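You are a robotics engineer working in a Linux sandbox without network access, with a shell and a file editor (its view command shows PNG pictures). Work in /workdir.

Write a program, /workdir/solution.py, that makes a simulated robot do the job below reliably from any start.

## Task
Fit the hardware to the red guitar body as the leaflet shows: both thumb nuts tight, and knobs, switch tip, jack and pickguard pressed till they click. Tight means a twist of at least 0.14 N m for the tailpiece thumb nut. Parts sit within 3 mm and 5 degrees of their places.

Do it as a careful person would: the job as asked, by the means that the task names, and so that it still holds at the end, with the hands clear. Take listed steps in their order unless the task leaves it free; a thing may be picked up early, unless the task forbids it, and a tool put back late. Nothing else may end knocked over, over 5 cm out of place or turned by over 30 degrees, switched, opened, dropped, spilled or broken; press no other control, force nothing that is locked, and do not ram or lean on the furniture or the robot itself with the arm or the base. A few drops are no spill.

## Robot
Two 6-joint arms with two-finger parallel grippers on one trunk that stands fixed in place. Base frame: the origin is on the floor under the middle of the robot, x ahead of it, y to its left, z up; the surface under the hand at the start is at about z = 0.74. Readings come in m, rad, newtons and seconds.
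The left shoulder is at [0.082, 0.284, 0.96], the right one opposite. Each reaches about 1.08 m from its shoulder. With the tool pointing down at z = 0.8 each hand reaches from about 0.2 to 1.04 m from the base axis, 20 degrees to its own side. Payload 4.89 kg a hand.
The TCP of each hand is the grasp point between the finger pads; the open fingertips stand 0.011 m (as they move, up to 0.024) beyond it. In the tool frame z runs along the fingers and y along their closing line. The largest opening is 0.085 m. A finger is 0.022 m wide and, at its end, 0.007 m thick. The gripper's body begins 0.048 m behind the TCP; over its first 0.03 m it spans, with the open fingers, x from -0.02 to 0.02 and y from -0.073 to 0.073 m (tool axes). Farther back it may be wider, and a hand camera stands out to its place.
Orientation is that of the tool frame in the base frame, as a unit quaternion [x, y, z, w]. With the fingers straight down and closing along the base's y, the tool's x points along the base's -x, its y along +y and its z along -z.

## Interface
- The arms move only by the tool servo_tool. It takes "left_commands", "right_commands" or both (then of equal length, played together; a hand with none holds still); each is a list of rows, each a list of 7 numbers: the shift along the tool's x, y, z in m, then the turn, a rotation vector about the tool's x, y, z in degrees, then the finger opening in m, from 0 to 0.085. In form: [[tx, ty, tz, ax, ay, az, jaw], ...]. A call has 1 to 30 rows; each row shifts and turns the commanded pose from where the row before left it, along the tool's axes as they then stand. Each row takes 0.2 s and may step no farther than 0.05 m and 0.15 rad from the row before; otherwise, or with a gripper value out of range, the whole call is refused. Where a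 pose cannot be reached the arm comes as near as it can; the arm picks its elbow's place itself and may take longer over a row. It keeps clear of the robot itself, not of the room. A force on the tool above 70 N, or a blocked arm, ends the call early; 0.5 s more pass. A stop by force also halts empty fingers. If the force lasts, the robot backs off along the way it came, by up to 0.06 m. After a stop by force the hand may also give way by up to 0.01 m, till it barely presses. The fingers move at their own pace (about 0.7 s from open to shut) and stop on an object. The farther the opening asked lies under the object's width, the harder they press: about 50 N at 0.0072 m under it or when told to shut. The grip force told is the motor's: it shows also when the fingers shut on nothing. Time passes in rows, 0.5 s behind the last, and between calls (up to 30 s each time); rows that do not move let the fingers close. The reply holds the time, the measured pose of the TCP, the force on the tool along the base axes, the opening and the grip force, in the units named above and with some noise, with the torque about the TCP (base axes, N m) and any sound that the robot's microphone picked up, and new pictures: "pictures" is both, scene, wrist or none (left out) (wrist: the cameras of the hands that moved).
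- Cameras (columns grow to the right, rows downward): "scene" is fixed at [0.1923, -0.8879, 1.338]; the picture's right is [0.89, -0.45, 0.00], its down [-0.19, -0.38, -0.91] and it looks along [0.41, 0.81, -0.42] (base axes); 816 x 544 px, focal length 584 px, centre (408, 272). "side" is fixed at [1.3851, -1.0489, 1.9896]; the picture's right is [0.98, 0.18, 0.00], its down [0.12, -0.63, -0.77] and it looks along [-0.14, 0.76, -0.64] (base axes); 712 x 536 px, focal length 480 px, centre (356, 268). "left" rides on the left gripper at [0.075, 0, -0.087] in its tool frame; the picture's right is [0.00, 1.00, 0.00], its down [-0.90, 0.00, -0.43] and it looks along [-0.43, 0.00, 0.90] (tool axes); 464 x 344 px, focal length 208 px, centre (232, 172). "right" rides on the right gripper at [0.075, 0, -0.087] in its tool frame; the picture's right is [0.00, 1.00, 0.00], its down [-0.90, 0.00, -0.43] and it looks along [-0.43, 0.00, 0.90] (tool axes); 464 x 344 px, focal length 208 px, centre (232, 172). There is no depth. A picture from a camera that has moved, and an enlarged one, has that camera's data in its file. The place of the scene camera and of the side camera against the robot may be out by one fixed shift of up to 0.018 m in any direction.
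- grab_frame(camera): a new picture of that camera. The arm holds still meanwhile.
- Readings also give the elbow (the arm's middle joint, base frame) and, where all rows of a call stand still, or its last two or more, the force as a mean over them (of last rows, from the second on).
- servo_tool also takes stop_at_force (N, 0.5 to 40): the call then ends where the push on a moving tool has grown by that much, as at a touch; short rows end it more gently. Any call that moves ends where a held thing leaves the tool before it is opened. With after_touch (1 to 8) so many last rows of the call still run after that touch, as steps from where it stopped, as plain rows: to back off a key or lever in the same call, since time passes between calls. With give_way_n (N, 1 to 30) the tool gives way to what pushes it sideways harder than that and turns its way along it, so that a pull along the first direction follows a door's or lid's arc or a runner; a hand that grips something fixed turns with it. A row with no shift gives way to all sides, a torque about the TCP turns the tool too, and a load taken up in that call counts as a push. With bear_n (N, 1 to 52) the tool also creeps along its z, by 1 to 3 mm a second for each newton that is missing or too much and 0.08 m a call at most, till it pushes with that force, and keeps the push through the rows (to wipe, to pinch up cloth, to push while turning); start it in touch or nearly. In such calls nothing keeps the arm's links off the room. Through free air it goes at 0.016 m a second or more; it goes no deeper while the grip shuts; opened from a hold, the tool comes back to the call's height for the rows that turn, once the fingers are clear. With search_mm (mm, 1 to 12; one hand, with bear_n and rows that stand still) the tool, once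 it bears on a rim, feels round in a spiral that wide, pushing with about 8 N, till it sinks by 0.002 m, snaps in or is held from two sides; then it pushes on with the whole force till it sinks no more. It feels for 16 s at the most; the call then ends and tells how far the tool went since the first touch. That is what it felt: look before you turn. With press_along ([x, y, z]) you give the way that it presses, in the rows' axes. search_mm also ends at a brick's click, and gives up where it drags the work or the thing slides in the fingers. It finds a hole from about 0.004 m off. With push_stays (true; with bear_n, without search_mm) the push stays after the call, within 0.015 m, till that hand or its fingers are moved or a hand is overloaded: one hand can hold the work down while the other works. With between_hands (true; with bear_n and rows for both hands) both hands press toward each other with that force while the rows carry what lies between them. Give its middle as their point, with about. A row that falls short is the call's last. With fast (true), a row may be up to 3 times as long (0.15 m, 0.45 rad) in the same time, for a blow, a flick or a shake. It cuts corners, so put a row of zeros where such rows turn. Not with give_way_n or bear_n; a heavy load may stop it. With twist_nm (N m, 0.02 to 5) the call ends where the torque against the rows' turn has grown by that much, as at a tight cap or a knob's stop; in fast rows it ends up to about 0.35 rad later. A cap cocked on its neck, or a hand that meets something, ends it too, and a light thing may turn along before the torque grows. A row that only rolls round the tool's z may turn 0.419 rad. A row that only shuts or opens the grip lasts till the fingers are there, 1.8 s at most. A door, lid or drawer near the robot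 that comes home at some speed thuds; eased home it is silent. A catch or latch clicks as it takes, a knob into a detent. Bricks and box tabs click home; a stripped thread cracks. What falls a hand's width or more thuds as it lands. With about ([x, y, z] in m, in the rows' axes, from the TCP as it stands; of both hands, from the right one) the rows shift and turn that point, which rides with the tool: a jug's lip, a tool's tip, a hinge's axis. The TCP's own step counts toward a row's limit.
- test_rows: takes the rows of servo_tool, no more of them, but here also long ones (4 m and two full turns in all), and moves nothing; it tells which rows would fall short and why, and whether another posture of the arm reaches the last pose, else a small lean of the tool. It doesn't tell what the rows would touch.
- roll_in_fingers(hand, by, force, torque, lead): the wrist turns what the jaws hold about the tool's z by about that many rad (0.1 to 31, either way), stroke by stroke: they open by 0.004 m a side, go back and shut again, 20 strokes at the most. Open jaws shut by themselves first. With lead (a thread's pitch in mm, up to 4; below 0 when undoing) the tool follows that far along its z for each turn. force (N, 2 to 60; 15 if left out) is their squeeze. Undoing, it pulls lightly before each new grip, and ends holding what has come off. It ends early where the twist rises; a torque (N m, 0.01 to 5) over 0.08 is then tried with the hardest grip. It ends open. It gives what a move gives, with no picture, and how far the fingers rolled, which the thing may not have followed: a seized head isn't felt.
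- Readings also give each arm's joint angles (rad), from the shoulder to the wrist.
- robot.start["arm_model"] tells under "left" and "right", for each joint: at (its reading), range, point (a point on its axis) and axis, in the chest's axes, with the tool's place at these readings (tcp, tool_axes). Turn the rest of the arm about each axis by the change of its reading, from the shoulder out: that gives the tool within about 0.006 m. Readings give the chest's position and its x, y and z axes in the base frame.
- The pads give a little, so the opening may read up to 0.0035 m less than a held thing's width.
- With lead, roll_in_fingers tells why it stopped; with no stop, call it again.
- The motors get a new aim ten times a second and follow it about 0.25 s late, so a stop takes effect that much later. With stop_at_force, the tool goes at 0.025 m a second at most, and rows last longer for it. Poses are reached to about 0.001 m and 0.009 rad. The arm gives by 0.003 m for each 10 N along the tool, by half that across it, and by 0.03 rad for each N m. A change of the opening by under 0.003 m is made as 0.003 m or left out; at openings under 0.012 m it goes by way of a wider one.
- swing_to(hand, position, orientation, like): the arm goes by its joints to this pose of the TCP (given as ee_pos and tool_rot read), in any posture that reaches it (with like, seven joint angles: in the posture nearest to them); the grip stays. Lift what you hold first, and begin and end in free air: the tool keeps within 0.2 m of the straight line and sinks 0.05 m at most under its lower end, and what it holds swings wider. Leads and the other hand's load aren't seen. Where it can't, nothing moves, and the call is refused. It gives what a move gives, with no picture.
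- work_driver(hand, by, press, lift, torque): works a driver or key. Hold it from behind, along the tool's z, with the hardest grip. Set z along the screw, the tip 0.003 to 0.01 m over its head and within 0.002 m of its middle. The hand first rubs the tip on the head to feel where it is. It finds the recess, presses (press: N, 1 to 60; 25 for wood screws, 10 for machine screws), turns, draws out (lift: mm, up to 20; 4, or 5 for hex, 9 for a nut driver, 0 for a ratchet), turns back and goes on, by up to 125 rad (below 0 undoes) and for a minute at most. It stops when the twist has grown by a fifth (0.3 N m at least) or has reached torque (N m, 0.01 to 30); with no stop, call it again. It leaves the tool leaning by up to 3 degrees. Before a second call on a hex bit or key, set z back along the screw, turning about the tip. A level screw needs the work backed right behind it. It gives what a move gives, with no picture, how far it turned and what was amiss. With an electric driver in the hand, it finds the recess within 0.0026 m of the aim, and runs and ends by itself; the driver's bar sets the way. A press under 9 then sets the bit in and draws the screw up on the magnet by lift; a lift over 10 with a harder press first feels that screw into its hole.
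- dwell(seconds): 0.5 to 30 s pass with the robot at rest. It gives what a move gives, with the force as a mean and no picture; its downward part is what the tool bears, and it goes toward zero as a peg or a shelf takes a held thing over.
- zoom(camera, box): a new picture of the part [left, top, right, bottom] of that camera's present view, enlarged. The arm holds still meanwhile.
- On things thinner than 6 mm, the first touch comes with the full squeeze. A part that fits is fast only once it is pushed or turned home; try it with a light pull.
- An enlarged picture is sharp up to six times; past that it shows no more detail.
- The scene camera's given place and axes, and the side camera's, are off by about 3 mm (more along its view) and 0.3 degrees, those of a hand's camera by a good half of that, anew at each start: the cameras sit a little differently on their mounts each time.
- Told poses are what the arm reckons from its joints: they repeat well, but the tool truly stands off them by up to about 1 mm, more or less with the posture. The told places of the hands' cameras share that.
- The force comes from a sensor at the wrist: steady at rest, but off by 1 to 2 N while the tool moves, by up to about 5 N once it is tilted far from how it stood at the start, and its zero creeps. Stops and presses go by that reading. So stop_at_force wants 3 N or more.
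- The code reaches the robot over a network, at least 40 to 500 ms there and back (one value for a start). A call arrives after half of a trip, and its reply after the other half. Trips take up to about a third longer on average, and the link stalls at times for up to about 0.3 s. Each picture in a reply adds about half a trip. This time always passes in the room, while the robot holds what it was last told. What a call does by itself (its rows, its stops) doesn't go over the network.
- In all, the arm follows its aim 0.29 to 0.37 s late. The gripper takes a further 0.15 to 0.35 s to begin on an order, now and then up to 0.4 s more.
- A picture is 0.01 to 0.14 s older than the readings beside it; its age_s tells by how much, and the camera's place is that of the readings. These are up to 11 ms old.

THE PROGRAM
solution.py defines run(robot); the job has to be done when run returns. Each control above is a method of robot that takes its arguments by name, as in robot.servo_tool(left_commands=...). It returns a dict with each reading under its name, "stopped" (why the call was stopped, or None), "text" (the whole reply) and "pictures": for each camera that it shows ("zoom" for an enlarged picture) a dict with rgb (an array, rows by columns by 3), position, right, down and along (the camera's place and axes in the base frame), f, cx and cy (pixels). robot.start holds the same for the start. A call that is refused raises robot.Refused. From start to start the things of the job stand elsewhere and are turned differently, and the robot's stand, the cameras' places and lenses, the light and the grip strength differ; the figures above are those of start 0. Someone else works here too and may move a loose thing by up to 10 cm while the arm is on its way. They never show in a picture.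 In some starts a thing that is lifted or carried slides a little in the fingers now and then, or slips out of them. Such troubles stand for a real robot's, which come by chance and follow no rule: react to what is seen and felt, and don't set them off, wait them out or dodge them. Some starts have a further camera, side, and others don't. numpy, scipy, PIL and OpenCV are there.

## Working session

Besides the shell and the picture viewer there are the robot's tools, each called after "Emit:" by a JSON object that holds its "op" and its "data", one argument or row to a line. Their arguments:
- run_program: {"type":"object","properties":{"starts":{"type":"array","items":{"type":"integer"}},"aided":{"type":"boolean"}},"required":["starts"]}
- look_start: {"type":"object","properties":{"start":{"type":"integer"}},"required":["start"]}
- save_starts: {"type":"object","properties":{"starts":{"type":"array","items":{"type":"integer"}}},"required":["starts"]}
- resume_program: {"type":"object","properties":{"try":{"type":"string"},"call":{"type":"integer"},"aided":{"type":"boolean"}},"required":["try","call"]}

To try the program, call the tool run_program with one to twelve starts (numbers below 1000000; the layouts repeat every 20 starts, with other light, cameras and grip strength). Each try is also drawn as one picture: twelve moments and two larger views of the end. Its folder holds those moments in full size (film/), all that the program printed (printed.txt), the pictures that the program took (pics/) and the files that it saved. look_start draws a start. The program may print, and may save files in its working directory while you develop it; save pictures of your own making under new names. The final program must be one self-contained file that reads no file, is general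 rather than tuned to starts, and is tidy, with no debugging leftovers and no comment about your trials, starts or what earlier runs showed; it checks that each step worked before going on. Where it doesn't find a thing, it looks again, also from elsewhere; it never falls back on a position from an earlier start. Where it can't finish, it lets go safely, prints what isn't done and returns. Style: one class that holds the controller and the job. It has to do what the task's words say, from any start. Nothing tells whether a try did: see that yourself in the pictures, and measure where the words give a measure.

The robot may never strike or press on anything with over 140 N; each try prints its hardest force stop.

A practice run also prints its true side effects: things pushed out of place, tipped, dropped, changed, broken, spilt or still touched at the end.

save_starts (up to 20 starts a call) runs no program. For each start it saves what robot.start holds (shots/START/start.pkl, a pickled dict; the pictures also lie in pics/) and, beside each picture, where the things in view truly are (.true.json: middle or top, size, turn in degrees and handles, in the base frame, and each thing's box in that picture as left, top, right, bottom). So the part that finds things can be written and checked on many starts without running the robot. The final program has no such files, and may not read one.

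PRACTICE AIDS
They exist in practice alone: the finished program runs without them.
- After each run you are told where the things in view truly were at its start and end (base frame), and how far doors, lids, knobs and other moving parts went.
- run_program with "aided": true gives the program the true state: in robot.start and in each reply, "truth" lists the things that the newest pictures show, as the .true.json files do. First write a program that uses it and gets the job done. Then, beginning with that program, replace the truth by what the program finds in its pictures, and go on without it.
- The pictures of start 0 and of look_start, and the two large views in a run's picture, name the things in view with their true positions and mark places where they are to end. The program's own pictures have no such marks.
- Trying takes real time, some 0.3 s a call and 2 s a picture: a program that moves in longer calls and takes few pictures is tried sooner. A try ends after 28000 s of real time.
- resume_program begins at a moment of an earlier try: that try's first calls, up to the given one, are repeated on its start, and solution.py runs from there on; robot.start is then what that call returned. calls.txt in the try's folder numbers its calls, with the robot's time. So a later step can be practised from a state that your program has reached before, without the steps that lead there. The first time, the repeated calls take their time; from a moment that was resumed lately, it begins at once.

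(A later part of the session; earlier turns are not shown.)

Emit:
{"op": "run_program", "data": {
  "starts": [40,47,51,50],
  "aided": true
}}

```text
start 40: the program ran to its end; ended at 321 s after 139 calls; force stops 0; side effects: none; picture: runs/008_start40/film.png
truly, at the start (base frame, m): cream bar pickup middle [0.781, 0.289, 0.761], turned 77.0 degrees; black bar pickup middle [0.912, 0.309, 0.757], turned 129.0 degrees; six-saddle bridge middle [0.568, 0.178, 0.755], turned 157.0 degrees; stop tailpiece middle [0.73, 0.373, 0.754], turned -145.0 degrees; control plate middle [0.83, -0.325, 0.764], turned -90.0 degrees; amber control knob middle [0.913, -0.309, 0.748], turned -95.0 degrees; amber control knob middle [0.786, -0.301, 0.757], turned 148.0 degrees; amber control knob middle [0.671, -0.26, 0.757], turned 97.0 degrees; tailpiece thumb nut middle [0.557, 0.262, 0.754], turned -99.0 degrees; tailpiece thumb nut middle [0.567, 0.403, 0.75], turned -175.0 degrees; switch tip middle [0.542, -0.395, 0.746], turned 133.0 degrees; output jack cup middle [0.577, -0.167, 0.762], turned 95.0 degrees; raised pickguard middle [0.659, -0.422, 0.753], turned -55.0 degrees; blue patch plug middle [0.805, 0.432, 0.747], turned -90.0 degrees; yellow patch plug middle [0.805, -0.452, 0.747], turned -90.0 degrees; blue patch plug middle [0.805, 0.474, 0.747], turned -90.0 degrees
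truly, at the end (base frame, m): cream bar pickup middle [0.781, 0.289, 0.761], turned 77.0 degrees; black bar pickup middle [0.912, 0.309, 0.757], turned 129.0 degrees; six-saddle bridge middle [0.568, 0.178, 0.755], turned 157.0 degrees; stop tailpiece middle [0.73, 0.373, 0.754], turned -145.0 degrees; control plate middle [0.83, -0.325, 0.764], turned -90.0 degrees; amber control knob middle [0.913, -0.309, 0.748], turned -95.0 degrees; amber control knob middle [0.786, -0.301, 0.757], turned 148.0 degrees; amber control knob middle [0.671, -0.26, 0.757], turned 97.0 degrees; tailpiece thumb nut middle [0.557, 0.262, 0.754], turned -99.0 degrees; tailpiece thumb nut middle [0.567, 0.403, 0.75], turned -175.0 degrees; switch tip middle [0.542, -0.395, 0.746], turned 133.0 degrees; output jack cup middle [0.577, -0.167, 0.762], turned 95.0 degrees; raised pickguard middle [0.66, -0.422, 0.753], turned -55.0 degrees
left touch [ 0.733  -0.0399  0.8112] [0.0, 0.2, 1.0]
right touch [ 0.7338 -0.0401  0.8106] [0.2, 0.8, 0.9]

start 47: the program ran to its end; ended at 272 s after 125 calls; force stops 0; side effects: none; picture: runs/008_start47/film.png
truly, at the start (base frame, m): cream bar pickup middle [0.808, 0.257, 0.761], turned 137.0 degrees; black bar pickup middle [0.939, 0.304, 0.752], turned -117.0 degrees; six-saddle bridge middle [0.608, 0.37, 0.755], turned 92.0 degrees; stop tailpiece middle [0.592, 0.298, 0.754], turned 31.0 degrees; control plate middle [0.855, -0.274, 0.764], turned 84.0 degrees; amber control knob middle [0.776, -0.271, 0.757], turned -112.0 degrees; amber control knob middle [0.76, -0.325, 0.757], turned -90.0 degrees; amber control knob middle [0.562, -0.31, 0.757], turned 83.0 degrees; tailpiece thumb nut middle [0.689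, 0.304, 0.754], turned -36.0 degrees; tailpiece thumb nut middle [0.667, 0.229, 0.754], turned -153.0 degrees; switch tip middle [0.687, -0.249, 0.755], turned 145.0 degrees; output jack cup middle [0.721, -0.379, 0.762], turned 36.0 degrees; raised pickguard middle [0.613, -0.271, 0.758], turned -90.0 degrees; half-size guitar body middle [0.734, -0.005, 0.779], turned -90.0 degrees; guitar work board middle [0.715, -0.01, 0.752], turned -90.0 degrees
truly, at the end (base frame, m): cream bar pickup middle [0.808, 0.257, 0.761], turned 137.0 degrees; black bar pickup middle [0.939, 0.304, 0.752], turned -117.0 degrees; six-saddle bridge middle [0.608, 0.37, 0.755], turned 92.0 degrees; stop tailpiece middle [0.592, 0.298, 0.754], turned 31.0 degrees; control plate middle [0.855, -0.274, 0.764], turned 84.0 degrees; amber control knob middle [0.776, -0.271, 0.757], turned -112.0 degrees; amber control knob middle [0.76, -0.325, 0.757], turned -90.0 degrees; amber control knob middle [0.562, -0.31, 0.757], turned 83.0 degrees; tailpiece thumb nut middle [0.689, 0.304, 0.754], turned -36.0 degrees; tailpiece thumb nut middle [0.667, 0.229, 0.754], turned -153.0 degrees; switch tip middle [0.688, -0.247, 0.755], turned 57.0 degrees; output jack cup middle [0.721, -0.379, 0.762], turned 36.0 degrees; raised pickguard middle [0.613, -0.271, 0.758], turned -90.0 degrees
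left touch [ 0.7348 -0.0398  0.8112] [0.3, -1.1, 1.0]
unreachable left [0.86304679 0.32388475 0.93      ]
right touch [ 0.7343 -0.04    0.8116] [-0.1, -0.4, 0.9]
short 0.0890591836341299 t of reach, approached as far as the arm can: row 9 (row 9: the arm would meet the robot's body; short by 0.004 m and 0.035 rad)
right joints allow a turn about the tool's z of: [3.142, -2.967]
chest position: [0.0, -0.0, 0.9598]
chest axes: [[1.0, 0.0, -0.0001], [0.0, 1.0, 0.0], [0.0001, 0.0, 1.0]]

start 51: the program ran to its end; ended at 242 s after 133 calls; force stops 0; side effects: none; picture: runs/008_start51/film.png
truly, at the start (base frame, m): cream bar pickup middle [0.81, 0.245, 0.761], turned -87.0 degrees; black bar pickup middle [0.89, 0.329, 0.759], turned 102.0 degrees; six-saddle bridge middle [0.599, 0.291, 0.755], turned 127.0 degrees; stop tailpiece middle [0.545, 0.177, 0.752], turned 150.0 degrees; control plate middle [0.853, -0.297, 0.764], turned -163.0 degrees; amber control knob middle [0.76, -0.265, 0.757], turned -90.0 degrees; amber control knob middle [0.76, -0.325, 0.757], turned -90.0 degrees; amber control knob middle [0.697, -0.377, 0.757], turned -10.0 degrees; tailpiece thumb nut middle [0.56, 0.401, 0.75], turned -2.0 degrees; tailpiece thumb nut middle [0.725, 0.304, 0.754], turned -105.0 degrees; switch tip middle [0.729, -0.3, 0.755], turned 87.0 degrees; output jack cup middle [0.544, -0.083, 0.753], turned 50.0 degrees; raised pickguard middle [0.557, -0.253, 0.754], turned -80.0 degrees; half-size guitar body middle [0.734, -0.005, 0.779], turned -90.0 degrees; guitar work board middle [0.715, -0.01, 0.752], turned -90.0 degrees; blue patch plug middle [0.805, 0.432, 0.747], turned -90.0 degrees
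truly, at the end (base frame, m): cream bar pickup middle [0.81, 0.245, 0.761], turned -87.0 degrees; black bar pickup middle [0.89, 0.329, 0.759], turned 102.0 degrees; six-saddle bridge middle [0.599, 0.291, 0.755], turned 127.0 degrees; stop tailpiece middle [0.545, 0.177, 0.752], turned 150.0 degrees; control plate middle [0.853, -0.297, 0.764], turned -163.0 degrees; amber control knob middle [0.76, -0.265, 0.757], turned -90.0 degrees; amber control knob middle [0.76, -0.325, 0.757], turned -90.0 degrees; amber control knob middle [0.697, -0.377, 0.757], turned -10.0 degrees; tailpiece thumb nut middle [0.56, 0.401, 0.75], turned -2.0 degrees; tailpiece thumb nut middle [0.725, 0.304, 0.754], turned -105.0 degrees; switch tip middle [0.729, -0.3, 0.755], turned 87.0 degrees; output jack cup middle [0.544, -0.083, 0.753], turned 50.0 degrees; raised pickguard middle [0.557, -0.253, 0.754], turned -80.0 degrees
left touch [ 0.734  -0.0412  0.8114] [-0.2, 0.0, 0.8]
unreachable left [0.866228   0.31064961 0.93      ]
right touch [ 0.734  -0.04    0.8111] [-0.4, 0.6, 1.2]

start 50: the program ran to its end; ended at 252 s after 125 calls; force stops 0; side effects: none; picture: runs/008_start50/film.png
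truly, at the start (base frame, m): cream bar pickup middle [0.864, 0.251, 0.761], turned -53.0 degrees; black bar pickup middle [0.857, 0.357, 0.761], turned -132.0 degrees; six-saddle bridge middle [0.645, 0.242, 0.755], turned -89.0 degrees; stop tailpiece middle [0.589, 0.327, 0.754], turned -30.0 degrees; control plate middle [0.83, -0.325, 0.764], turned -90.0 degrees; amber control knob middle [0.938, -0.301, 0.748], turned 142.0 degrees; amber control knob middle [0.76, -0.325, 0.757], turned -90.0 degrees; amber control knob middle [0.68, -0.33, 0.757], turned -87.0 degrees; tailpiece thumb nut middle [0.689, 0.283, 0.754], turned 50.0 degrees; tailpiece thumb nut middle [0.727, 0.239, 0.754], turned -166.0 degrees; switch tip middle [0.638, -0.24, 0.755], turned -41.0 degrees; output jack cup middle [0.702, -0.405, 0.762], turned -43.0 degrees; raised pickguard middle [0.573, -0.287, 0.757], turned -101.0 degrees; blue patch plug middle [0.805, 0.432, 0.747], turned -90.0 degrees; blue patch plug middle [0.805, 0.474, 0.747], turned -90.0 degrees; red patch plug middle [0.805, 0.516, 0.747], turned -90.0 degrees
truly, at the end (base frame, m): cream bar pickup middle [0.864, 0.251, 0.761], turned -53.0 degrees; black bar pickup middle [0.857, 0.357, 0.761], turned -132.0 degrees; six-saddle bridge middle [0.645, 0.242, 0.755], turned -89.0 degrees; stop tailpiece middle [0.589, 0.327, 0.754], turned -30.0 degrees; control plate middle [0.83, -0.325, 0.764], turned -90.0 degrees; amber control knob middle [0.938, -0.301, 0.748], turned 142.0 degrees; amber control knob middle [0.76, -0.325, 0.757], turned -90.0 degrees; amber control knob middle [0.68, -0.33, 0.757], turned -87.0 degrees; tailpiece thumb nut middle [0.689, 0.283, 0.754], turned 50.0 degrees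; tailpiece thumb nut middle [0.727, 0.239, 0.754], turned -166.0 degrees; switch tip middle [0.639, -0.242, 0.755], turned -57.0 degrees; output jack cup middle [0.702, -0.405, 0.762], turned -43.0 degrees; raised pickguard middle [0.573, -0.287, 0.757], turned -101.0 degrees
left touch [ 0.734  -0.0408  0.8115] [-0.3, 0.3, 1.2]
right touch [ 0.7342 -0.0392  0.8105] [-0.4, -0.3, 1.0]
```

```bash
cd /workdir && ls -la . src dev runs view | head -150 && wc -l src/* dev/*.py
```

```text
.:
total 48
drwxr-xr-x  9 agent agent 4096 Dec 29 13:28 .
drwxr-xr-x 22 root  root  4096 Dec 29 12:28 ..
drwxr-xr-x  2 agent agent 4096 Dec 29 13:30 dev
drwxr-xr-x  2 agent agent 4096 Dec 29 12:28 pics
drwxr-xr-x 24 agent agent 4096 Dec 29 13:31 runs
drwxr-xr-x 22 agent agent 4096 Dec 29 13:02 shots
-rw-r--r--  1 agent agent 8244 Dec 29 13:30 solution.py
drwxr-xr-x  2 agent agent 4096 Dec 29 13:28 src
drwxr-xr-x  3 agent agent 4096 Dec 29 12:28 start0
drwxr-xr-x  2 agent agent 4096 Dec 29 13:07 view

dev:
total 64
drwxr-xr-x 2 agent agent 4096 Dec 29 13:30 .
drwxr-xr-x 9 agent agent 4096 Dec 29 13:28 ..
-rw-r--r-- 1 agent agent 2549 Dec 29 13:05 base.py
-rw-r--r-- 1 agent agent 8005 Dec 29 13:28 cal.pkl
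-rw-r--r-- 1 agent agent 2209 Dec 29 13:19 collect.py
-rw-r--r-- 1 agent agent 2464 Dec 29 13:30 collect2.py
-rw-r--r-- 1 agent agent 2169 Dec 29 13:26 data.py
-rw-r--r-- 1 agent agent 1974 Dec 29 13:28 fitbody.py
-rw-r--r-- 1 agent agent  676 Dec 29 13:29 fitfing.py
-rw-r--r-- 1 agent agent 5780 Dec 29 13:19 m0.py
-rw-r--r-- 1 agent agent 2164 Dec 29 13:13 p1.py
-rw-r--r-- 1 agent agent 3014 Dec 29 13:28 pfit.py
-rw-r--r-- 1 agent agent  643 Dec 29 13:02 truth.py
-rw-r--r-- 1 agent agent 1895 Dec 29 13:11 vis.py

runs:
total 96
drwxr-xr-x 24 agent agent 4096 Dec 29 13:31 .
drwxr-xr-x  9 agent agent 4096 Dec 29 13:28 ..
drwxr-xr-x  4 agent agent 4096 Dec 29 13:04 002_start5
drwxr-xr-x  4 agent agent 4096 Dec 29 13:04 003_start5
drwxr-xr-x  4 agent agent 4096 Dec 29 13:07 004_start0
drwxr-xr-x  4 agent agent 4096 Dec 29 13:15 005_start0
drwxr-xr-x  4 agent agent 4096 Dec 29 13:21 006_start0
drwxr-xr-x  4 agent agent 4096 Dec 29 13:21 006_start19
drwxr-xr-x  4 agent agent 4096 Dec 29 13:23 007_start21
drwxr-xr-x  4 agent agent 4096 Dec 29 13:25 007_start22
drwxr-xr-x  4 agent agent 4096 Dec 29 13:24 007_start23
drwxr-xr-x  4 agent agent 4096 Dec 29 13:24 007_start24
drwxr-xr-x  4 agent agent 4096 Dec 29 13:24 007_start25
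drwxr-xr-x  4 agent agent 4096 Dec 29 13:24 007_start26
drwxr-xr-x  4 agent agent 4096 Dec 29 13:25 007_start28
drwxr-xr-x  4 agent agent 4096 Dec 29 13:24 007_start34
drwxr-xr-x  4 agent agent 4096 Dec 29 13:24 007_start35
drwxr-xr-x  4 agent agent 4096 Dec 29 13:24 007_start36
drwxr-xr-x  4 agent agent 4096 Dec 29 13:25 007_start37
drwxr-xr-x  4 agent agent 4096 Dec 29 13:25 007_start38
drwxr-xr-x  4 agent agent 4096 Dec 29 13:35 008_start40
drwxr-xr-x  4 agent agent 4096 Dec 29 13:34 008_start47
drwxr-xr-x  4 agent agent 4096 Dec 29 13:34 008_start50
drwxr-xr-x  4 agent agent 4096 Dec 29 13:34 008_start51

src:
total 28
drwxr-xr-x 2 agent agent 4096 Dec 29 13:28 .
drwxr-xr-x 9 agent agent 4096 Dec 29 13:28 ..
-rw-r--r-- 1 agent agent 3818 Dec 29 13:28 a_geom.py
-rw-r--r-- 1 agent agent 5349 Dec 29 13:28 b_draw.py
-rw-r--r-- 1 agent agent 5252 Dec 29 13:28 d_fit.py

view:
total 7272
drwxr-xr-x 2 agent agent    4096 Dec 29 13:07 .
drwxr-xr-x 9 agent agent    4096 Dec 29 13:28 ..
-rw-r--r-- 1 agent agent 3150820 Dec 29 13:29 a.png
-rw-r--r-- 1 agent agent 2308580 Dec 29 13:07 b.png
-rw-r--r-- 1 agent agent 1973520 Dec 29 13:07 c.png
  124 src/a_geom.py
  114 src/b_draw.py
   90 src/d_fit.py
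   52 dev/base.py
   37 dev/collect.py
   40 dev/collect2.py
   40 dev/data.py
   28 dev/fitbody.py
   16 dev/fitfing.py
  110 dev/m0.py
   34 dev/p1.py
   50 dev/pfit.py
   13 dev/truth.py
   39 dev/vis.py
  787 total
```

```bash
cd /workdir && cat src/a_geom.py src/b_draw.py src/d_fit.py
```

```text
"""Fits the hardware to the guitar body in the order of the leaflet.

Every part and the body have an edge model that is fitted to zoomed pictures
of the hand cameras. A part that lies badly is first set down upright. Each
part is measured again in the fingers, lowered onto its place under force
control, and checked by eye before the next one is taken.

Lengths are metres, except in the drawings of the parts, which are millimetres.
Poses are 4 x 4 matrices.
"""
import itertools
from types import SimpleNamespace

import cv2
import numpy as np
from scipy import ndimage
from scipy.spatial import ConvexHull, cKDTree
from scipy.spatial.transform import Rotation

MM = 0.001
HANDS = ("left", "right")
SIDE = {"left": 1, "right": -1}
UP = np.array([0.0, 0.0, 1.0])


# ---------------------------------------------------------------- geometry

def frame(position=(0, 0, 0), rotation=None):
    pose = np.eye(4)
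    pose[:3, 3] = position
    if rotation is not None:
        pose[:3, :3] = rotation
    return pose


def spin(vector):
    return cv2.Rodrigues(np.array(vector, float))[0]


def rotvec(rotation):
    return Rotation.from_matrix(rotation).as_rotvec()


def turn(axis, degrees):
    return spin(np.radians(degrees) * np.eye(3)["xyz".index(axis)])


def place(pose, points):
    return np.asarray(points) @ pose[:3, :3].T + pose[:3, 3]


def inverse(pose):
    return frame(-pose[:3, :3].T @ pose[:3, 3], pose[:3, :3].T)


def shifted(pose, shift):
    return frame(pose[:3, 3] + shift, pose[:3, :3])


def unit(vectors):
    vectors = np.asarray(vectors, float)
    return vectors / np.maximum(np.linalg.norm(vectors, axis=-1, keepdims=True), 1e-12)


def angle(a, b):
    return np.degrees(np.arccos(np.clip(unit(a) @ unit(b), -1, 1)))


def aligning(a, b):
    """The smallest rotation that takes direction a to direction b."""
    axis = np.cross(a, b)
    if np.linalg.norm(axis) < 1e-9:
        axis = np.cross(a, [0.6, 0.7, 0.4])
    return spin(unit(axis) * np.radians(angle(a, b)))


def pointing_down(yaw=0.0, tilt=0.0):
    """Tool axes with the fingers down, leant away from the camera's side by tilt."""
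    return turn("z", yaw) @ turn("y", 180 - tilt)


def sphere_points(count):
    k = np.arange(count) + 0.5
    z, around = 1 - 2 * k / count, k * np.pi * (3 - np.sqrt(5))
    return np.c_[np.sqrt(1 - z * z) * np.cos(around), np.sqrt(1 - z * z) * np.sin(around), z]


def project(view, points):
    local = place(inverse(view.pose), points)
    return view.f * local[..., :2] / np.maximum(local[..., 2:], 1e-3) + view.centre


def on_level(view, pixels, height):
    """Where the rays through these pixels meet the level plane at that height."""
    local = (np.asarray(pixels, float) - view.centre) / view.f
    rays = local @ view.pose[:3, :2].T + view.pose[:3, 2]
    return view.pose[:3, 3] + rays * (height - view.pose[2, 3]) / np.minimum(rays[..., 2:], -1e-3)


def sample(image, pixels):
    pixels = (pixels - 0.5).astype(np.float32)
    return cv2.remap(image, pixels[..., 0], pixels[..., 1], cv2.INTER_LINEAR,
                     borderMode=cv2.BORDER_REPLICATE)


def hull_planes(points):
    return np.unique(ConvexHull(points).equations.round(7), axis=0)


def moved_planes(pose, planes):
    normals = planes[:, :3] @ pose[:3, :3].T
    return np.c_[normals, planes[:, 3] - normals @ pose[:3, 3]]


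def hidden(points, eye, planes, margin=0.0):
    """Which points a convex solid, grown by margin, hides from the eye."""
    start = points @ planes[:, :3].T + planes[:, 3] - margin
    rate = planes[:, :3] @ eye + planes[:, 3] - margin - start
    cut = -start / np.where(np.abs(rate) < 1e-12, 1e-12, rate)
    enter = np.where(rate < 0, cut, 0.0).max(axis=1)
    leave = np.where(rate >= 0, cut, 1.0).min(axis=1)
    return np.maximum(enter, 0) < np.minimum(leave, 1)


# ---------------------------------------------------------------- drawings

def circle(diameter, at=(0, 0), sides=None):
    sides = sides or (32 if diameter > 10 else 16)
    around = np.arange(sides) * 2 * np.pi / sides
    return np.c_[np.cos(around), np.sin(around)] * diameter / 2 + at


def oblong(length, width, radius=0.0, at=(0, 0)):
    corners = np.array([[1, 1], [-1, 1], [-1, -1], [1, -1]]) * [length / 2 - radius, width / 2 - radius]
    if not radius:
        return corners + at
    steps = 6 if radius > 7 else 3
    arcs = [(k + np.linspace(0, 1, steps + 1)) * np.pi / 2 for k in range(4)]
    return np.vstack([c + radius * np.c_[np.cos(a), np.sin(a)] for c, a in zip(corners, arcs)]) + at


def at_height(outline, z):
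    return np.c_[outline, np.full(len(outline), float(z))]


def solid(*levels, sharp=None):
    """A body through outlines given as (z, outline) from below; sharp lists the rims that show."""
    rings = [at_height(outline, z) for z, outline in levels]
    ahead = [np.roll(ring, -1, axis=0) for ring in rings]
    walls = [unit(np.cross(ahead[i] - rings[i], rings[i + 1] - rings[i])) for i in range(len(rings) - 1)]
    faces = [np.tile(-UP, (len(rings[0]), 1))] + walls + [np.tile(UP, (len(rings[0]), 1))]
    sharp = (0, len(rings) - 1) if sharp is None else sharp
    edges = [(ring, ahead[i], faces[i], faces[i + 1], np.full(len(ring), i in sharp))
             for i, ring in enumerate(rings)]
    for i, wall in enumerate(walls):
        before = np.roll(wall, 1, axis=0)
        edges.append((rings[i], rings[i + 1], before, wall, (before * wall).sum(axis=1) < 0.6))
    return SimpleNamespace(edges=edges, corners=np.vstack(rings), rings=rings)


def mark(outline, z, facing=1):
    """An outline that shows on a flat face, as the mouth of a hole does."""
    ring = at_height(outline, z)
    normal = np.tile(facing * UP, (len(ring), 1))
    edges = [(ring, np.roll(ring, -1, axis=0), normal, normal, np.ones(len(ring), bool))]
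    return SimpleNamespace(edges=edges, corners=None)


def pocket(outline):
    """The rim of a cavity in the face z = 0."""
    ring = at_height(outline, 0)
    ahead = np.roll(ring, -1, axis=0)
    inward = unit(np.cross(UP, ahead - ring))
    edges = [(ring, ahead, np.tile(UP, (len(ring), 1)), inward, np.ones(len(ring), bool))]
    return SimpleNamespace(edges=edges, corners=None)


def rod(diameter, low, high, at=(0, 0), sides=None, sharp=None):
    outline = circle(diameter, at, sides)
    return solid((low, outline), (high, outline), sharp=sharp)


def block(outline, low, high, sharp=None):
    return solid((low, outline), (high, outline), sharp=sharp)


def edge_model(pieces, spacing=1.5):
    """Points along all edges of a drawing, each with its direction and its two faces."""
    columns = []
    for owner, piece in enumerate(pieces):
        for start, end, first, second, crease in piece.edges:
            length = np.linalg.norm(end - start, axis=1)
            count = np.ceil(length / spacing - 0.2).astype(int).clip(1)
            k = np.repeat(np.arange(len(start)), count)
            share = np.concatenate([(np.arange(n) + 0.5) / n for n in count])[:, None]
            columns.append(((start[k] + share * (end - start)[k]) * MM, unit(end - start)[k], first[k],
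                            second[k], crease[k], (length / count)[k] * MM, np.full(len(k), owner)))
    names = ("points", "tangents", "first", "second", "crease", "length", "owner")
    model = SimpleNamespace(**{n: np.concatenate(c) for n, c in zip(names, zip(*columns))})
    model.solids = {i: hull_planes(p.corners * MM) for i, p in enumerate(pieces) if p.corners is not None}
    return model


def visible_edges(model, eye, blockers=()):
    """Indices of the model's points that show as edges from the eye (model axes)."""
    sight = unit(eye - model.points)
    first, second = (sight * model.first).sum(axis=1), (sight * model.second).sum(axis=1)
    shows = ((first > 0) != (second > 0)) | (model.crease & (np.minimum(first, second) > 0.15))
    shows &= np.abs((sight * model.tangents).sum(axis=1)) < 0.97
    index = np.flatnonzero(shows)
    for owner, planes in model.solids.items():
        index = index[(model.owner[index] == owner) | ~hidden(model.points[index], eye, planes, -0.15 * MM)]
    for planes in blockers:
        index = index[~hidden(model.points[index], eye, planes)]
    return index


def fingertip_reach(opening):
    """How far the fingertips stand beyond the TCP."""
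    return np.sqrt(0.057 ** 2 - (opening / 2 - 0.006) ** 2) - 0.0331


def hand_boxes(opening):
    """The hand as boxes (low corner, high corner) in tool axes; the first four are the fingers."""
    inner, tip = opening / 2 / MM, fingertip_reach(opening) / MM
    halves = [((-11, inner, tip - 37.5), (11, inner + 7, tip)),
              ((-8, inner + 7, tip - 37.5), (8, inner + 13.5, tip - 6)),
              ((-20, inner, tip - 62), (20, inner + 33, tip - 37))]
    boxes = [np.sort(np.array(half) * [1, sign, 1], axis=0) for half in halves for sign in (1, -1)]
    boxes += [((-20, -74, -110), (20, 74, -48)), ((-56, -38, -135), (38, 38, -86)),
              ((38, -15, -135), (99, 15, -86)), ((-44, -44, -300), (44, 44, -135))]
    return np.array(boxes, float) * MM


def box_planes(box):
    return np.r_[np.c_[-np.eye(3), box[0]], np.c_[np.eye(3), -box[1]]]


    # ------------------------------------------------------------ fitting models to pictures

    @staticmethod
    def smoothed(view, step):
        if step not in view.blurred:
            view.blurred[step] = cv2.GaussianBlur(view.rgb.astype(np.float32), (0, 0), 0.75 * step)
        return view.blurred[step]

    @staticmethod
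    def edges_in(view, model, pose):
        """Indices of the model's edge points that lie in the picture and show."""
        back = inverse(pose)
        blockers = [moved_planes(back, planes) for planes in view.blockers]
        index = visible_edges(model, place(back, view.pose[:3, 3]), blockers)
        pixels = project(view, place(pose, model.points[index]))
        return index[((pixels > 3) & (pixels < np.array(view.rgb.shape[1::-1]) - 3)).all(axis=1)]

    def match_edges(self, view, model, pose, index, reach):
        """Looks across each model edge, as far as reach, for the picture's edge.

        Gives the points, their gaps to the edges found (m), the gaps' gradients
        with respect to the points, and how clear each edge is (0 to 1).
        """
        points = place(pose, model.points[index])
        local = place(inverse(view.pose), points)
        pixels = project(view, points)
        along = unit(project(view, points + 1e-4 * model.tangents[index] @ pose[:3, :3].T) - pixels)
        across = along[:, ::-1] * [1, -1]
        grain = local[:, 2] / view.f
        span = max(reach / np.median(grain), 2.0)
        step = int(2 ** np.clip(np.round(np.log2(span / 7)), 0, 3))
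        offsets = np.arange(-np.ceil(span / step) - 2, np.ceil(span / step) + 3) * step
        line = pixels[:, None] + offsets[:, None] * across[:, None]
        image = self.smoothed(view, step)
        profile = sum(sample(image, line + k * step * along[:, None]) for k in (-1.5, 0, 1.5)) / 3
        light = np.linalg.norm(profile[:, 1:-1], axis=2)
        slope = np.linalg.norm(profile[:, 2:] - profile[:, :-2], axis=2) / np.sqrt(0.25 + light / 300)
        left, middle, right = slope[:, :-2], slope[:, 1:-1], slope[:, 2:]
        clear = np.where((middle >= left) & (middle > right), middle ** 2 / (middle ** 2 + 14 ** 2), 0)
        bias = np.exp(-1.5 * (offsets[2:-2] / span) ** 2) * (middle + 1) ** 0.15
        best = np.arange(len(points)), (clear * bias).argmax(axis=1)
        bend = np.minimum(left[best] - 2 * middle[best] + right[best], -1e-6)
        found = offsets[2:-2][best[1]] + step * np.clip(0.5 * (left[best] - right[best]) / bend, -0.5, 0.5)
        gradient = np.c_[across, -(across * local[:, :2]).sum(axis=1) / local[:, 2]] @ view.pose[:3, :3].T
        return SimpleNamespace(points=points, gap=found * grain, gradient=gradient, clear=clear[best],
                               length=model.length[index], grain=grain)

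    @staticmethod
    def normal_equations(match, jacobian, reach):
        """Robust least squares terms; each 4 mm of edge counts as one reading."""
        noise = 0.3 * reach + 0.3 * match.grain
        weight = match.clear * match.length / (4 * MM) / noise ** 2 / (1 + (match.gap / noise) ** 2) ** 1.5
        return jacobian.T @ (jacobian * weight[:, None]), jacobian.T @ (weight * match.gap)

    def fit(self, model, pose, views, reaches=(2.5, 1.6, 1.0, 0.6, 0.4), prior=None):
        """Refines a pose by the pictures' edges.

        prior is (pose, axes, spreads): the expected pose, and its spread in three
        shifts (mm) and three turns (degrees) about those axes.
        """
        expected, axes, spreads = prior or (pose, np.eye(3), (8, 8, 8, 20, 20, 20))
        scaled = np.kron(np.eye(2), axes.T) / (np.array(spreads) * np.repeat([MM, np.pi / 180], 3))[:, None]
        stiffness = scaled.T @ scaled
        for reach in reaches:
            shown = [self.edges_in(view, model, pose) for view in views]
            for _ in range(3):
                error = np.r_[expected[:3, 3] - pose[:3, 3], rotvec(expected[:3, :3] @ pose[:3, :3].T)]
                lhs, rhs = stiffness.copy(), stiffness @ error
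                for view, index in zip(views, shown):
                    if len(index):
                        match = self.match_edges(view, model, pose, index, reach * MM)
                        jacobian = np.c_[match.gradient, np.cross(match.points - pose[:3, 3], match.gradient)]
                        a, b = self.normal_equations(match, jacobian, reach * MM)
                        lhs, rhs = lhs + a, rhs + b
                change = 1.3 * np.linalg.solve(lhs, rhs)
                pose = frame(pose[:3, 3] + change[:3], spin(change[3:]) @ pose[:3, :3])
        return pose

    def agreement(self, model, pose, views):
        """The share of the model's visible edges that the pictures confirm, and their length per view."""
        confirmed = total = 0.0
        for view in views:
            index = self.edges_in(view, model, pose)
            if len(index):
                match = self.match_edges(view, model, pose, index, 0.5 * MM)
                near = np.exp(-0.5 * (match.gap / (0.2 * MM + 0.55 * match.grain)) ** 2)
                confirmed += (match.length * match.clear * near).sum()
                total += match.length.sum()
        return confirmed / max(total, 1e-9), total / len(views)
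```

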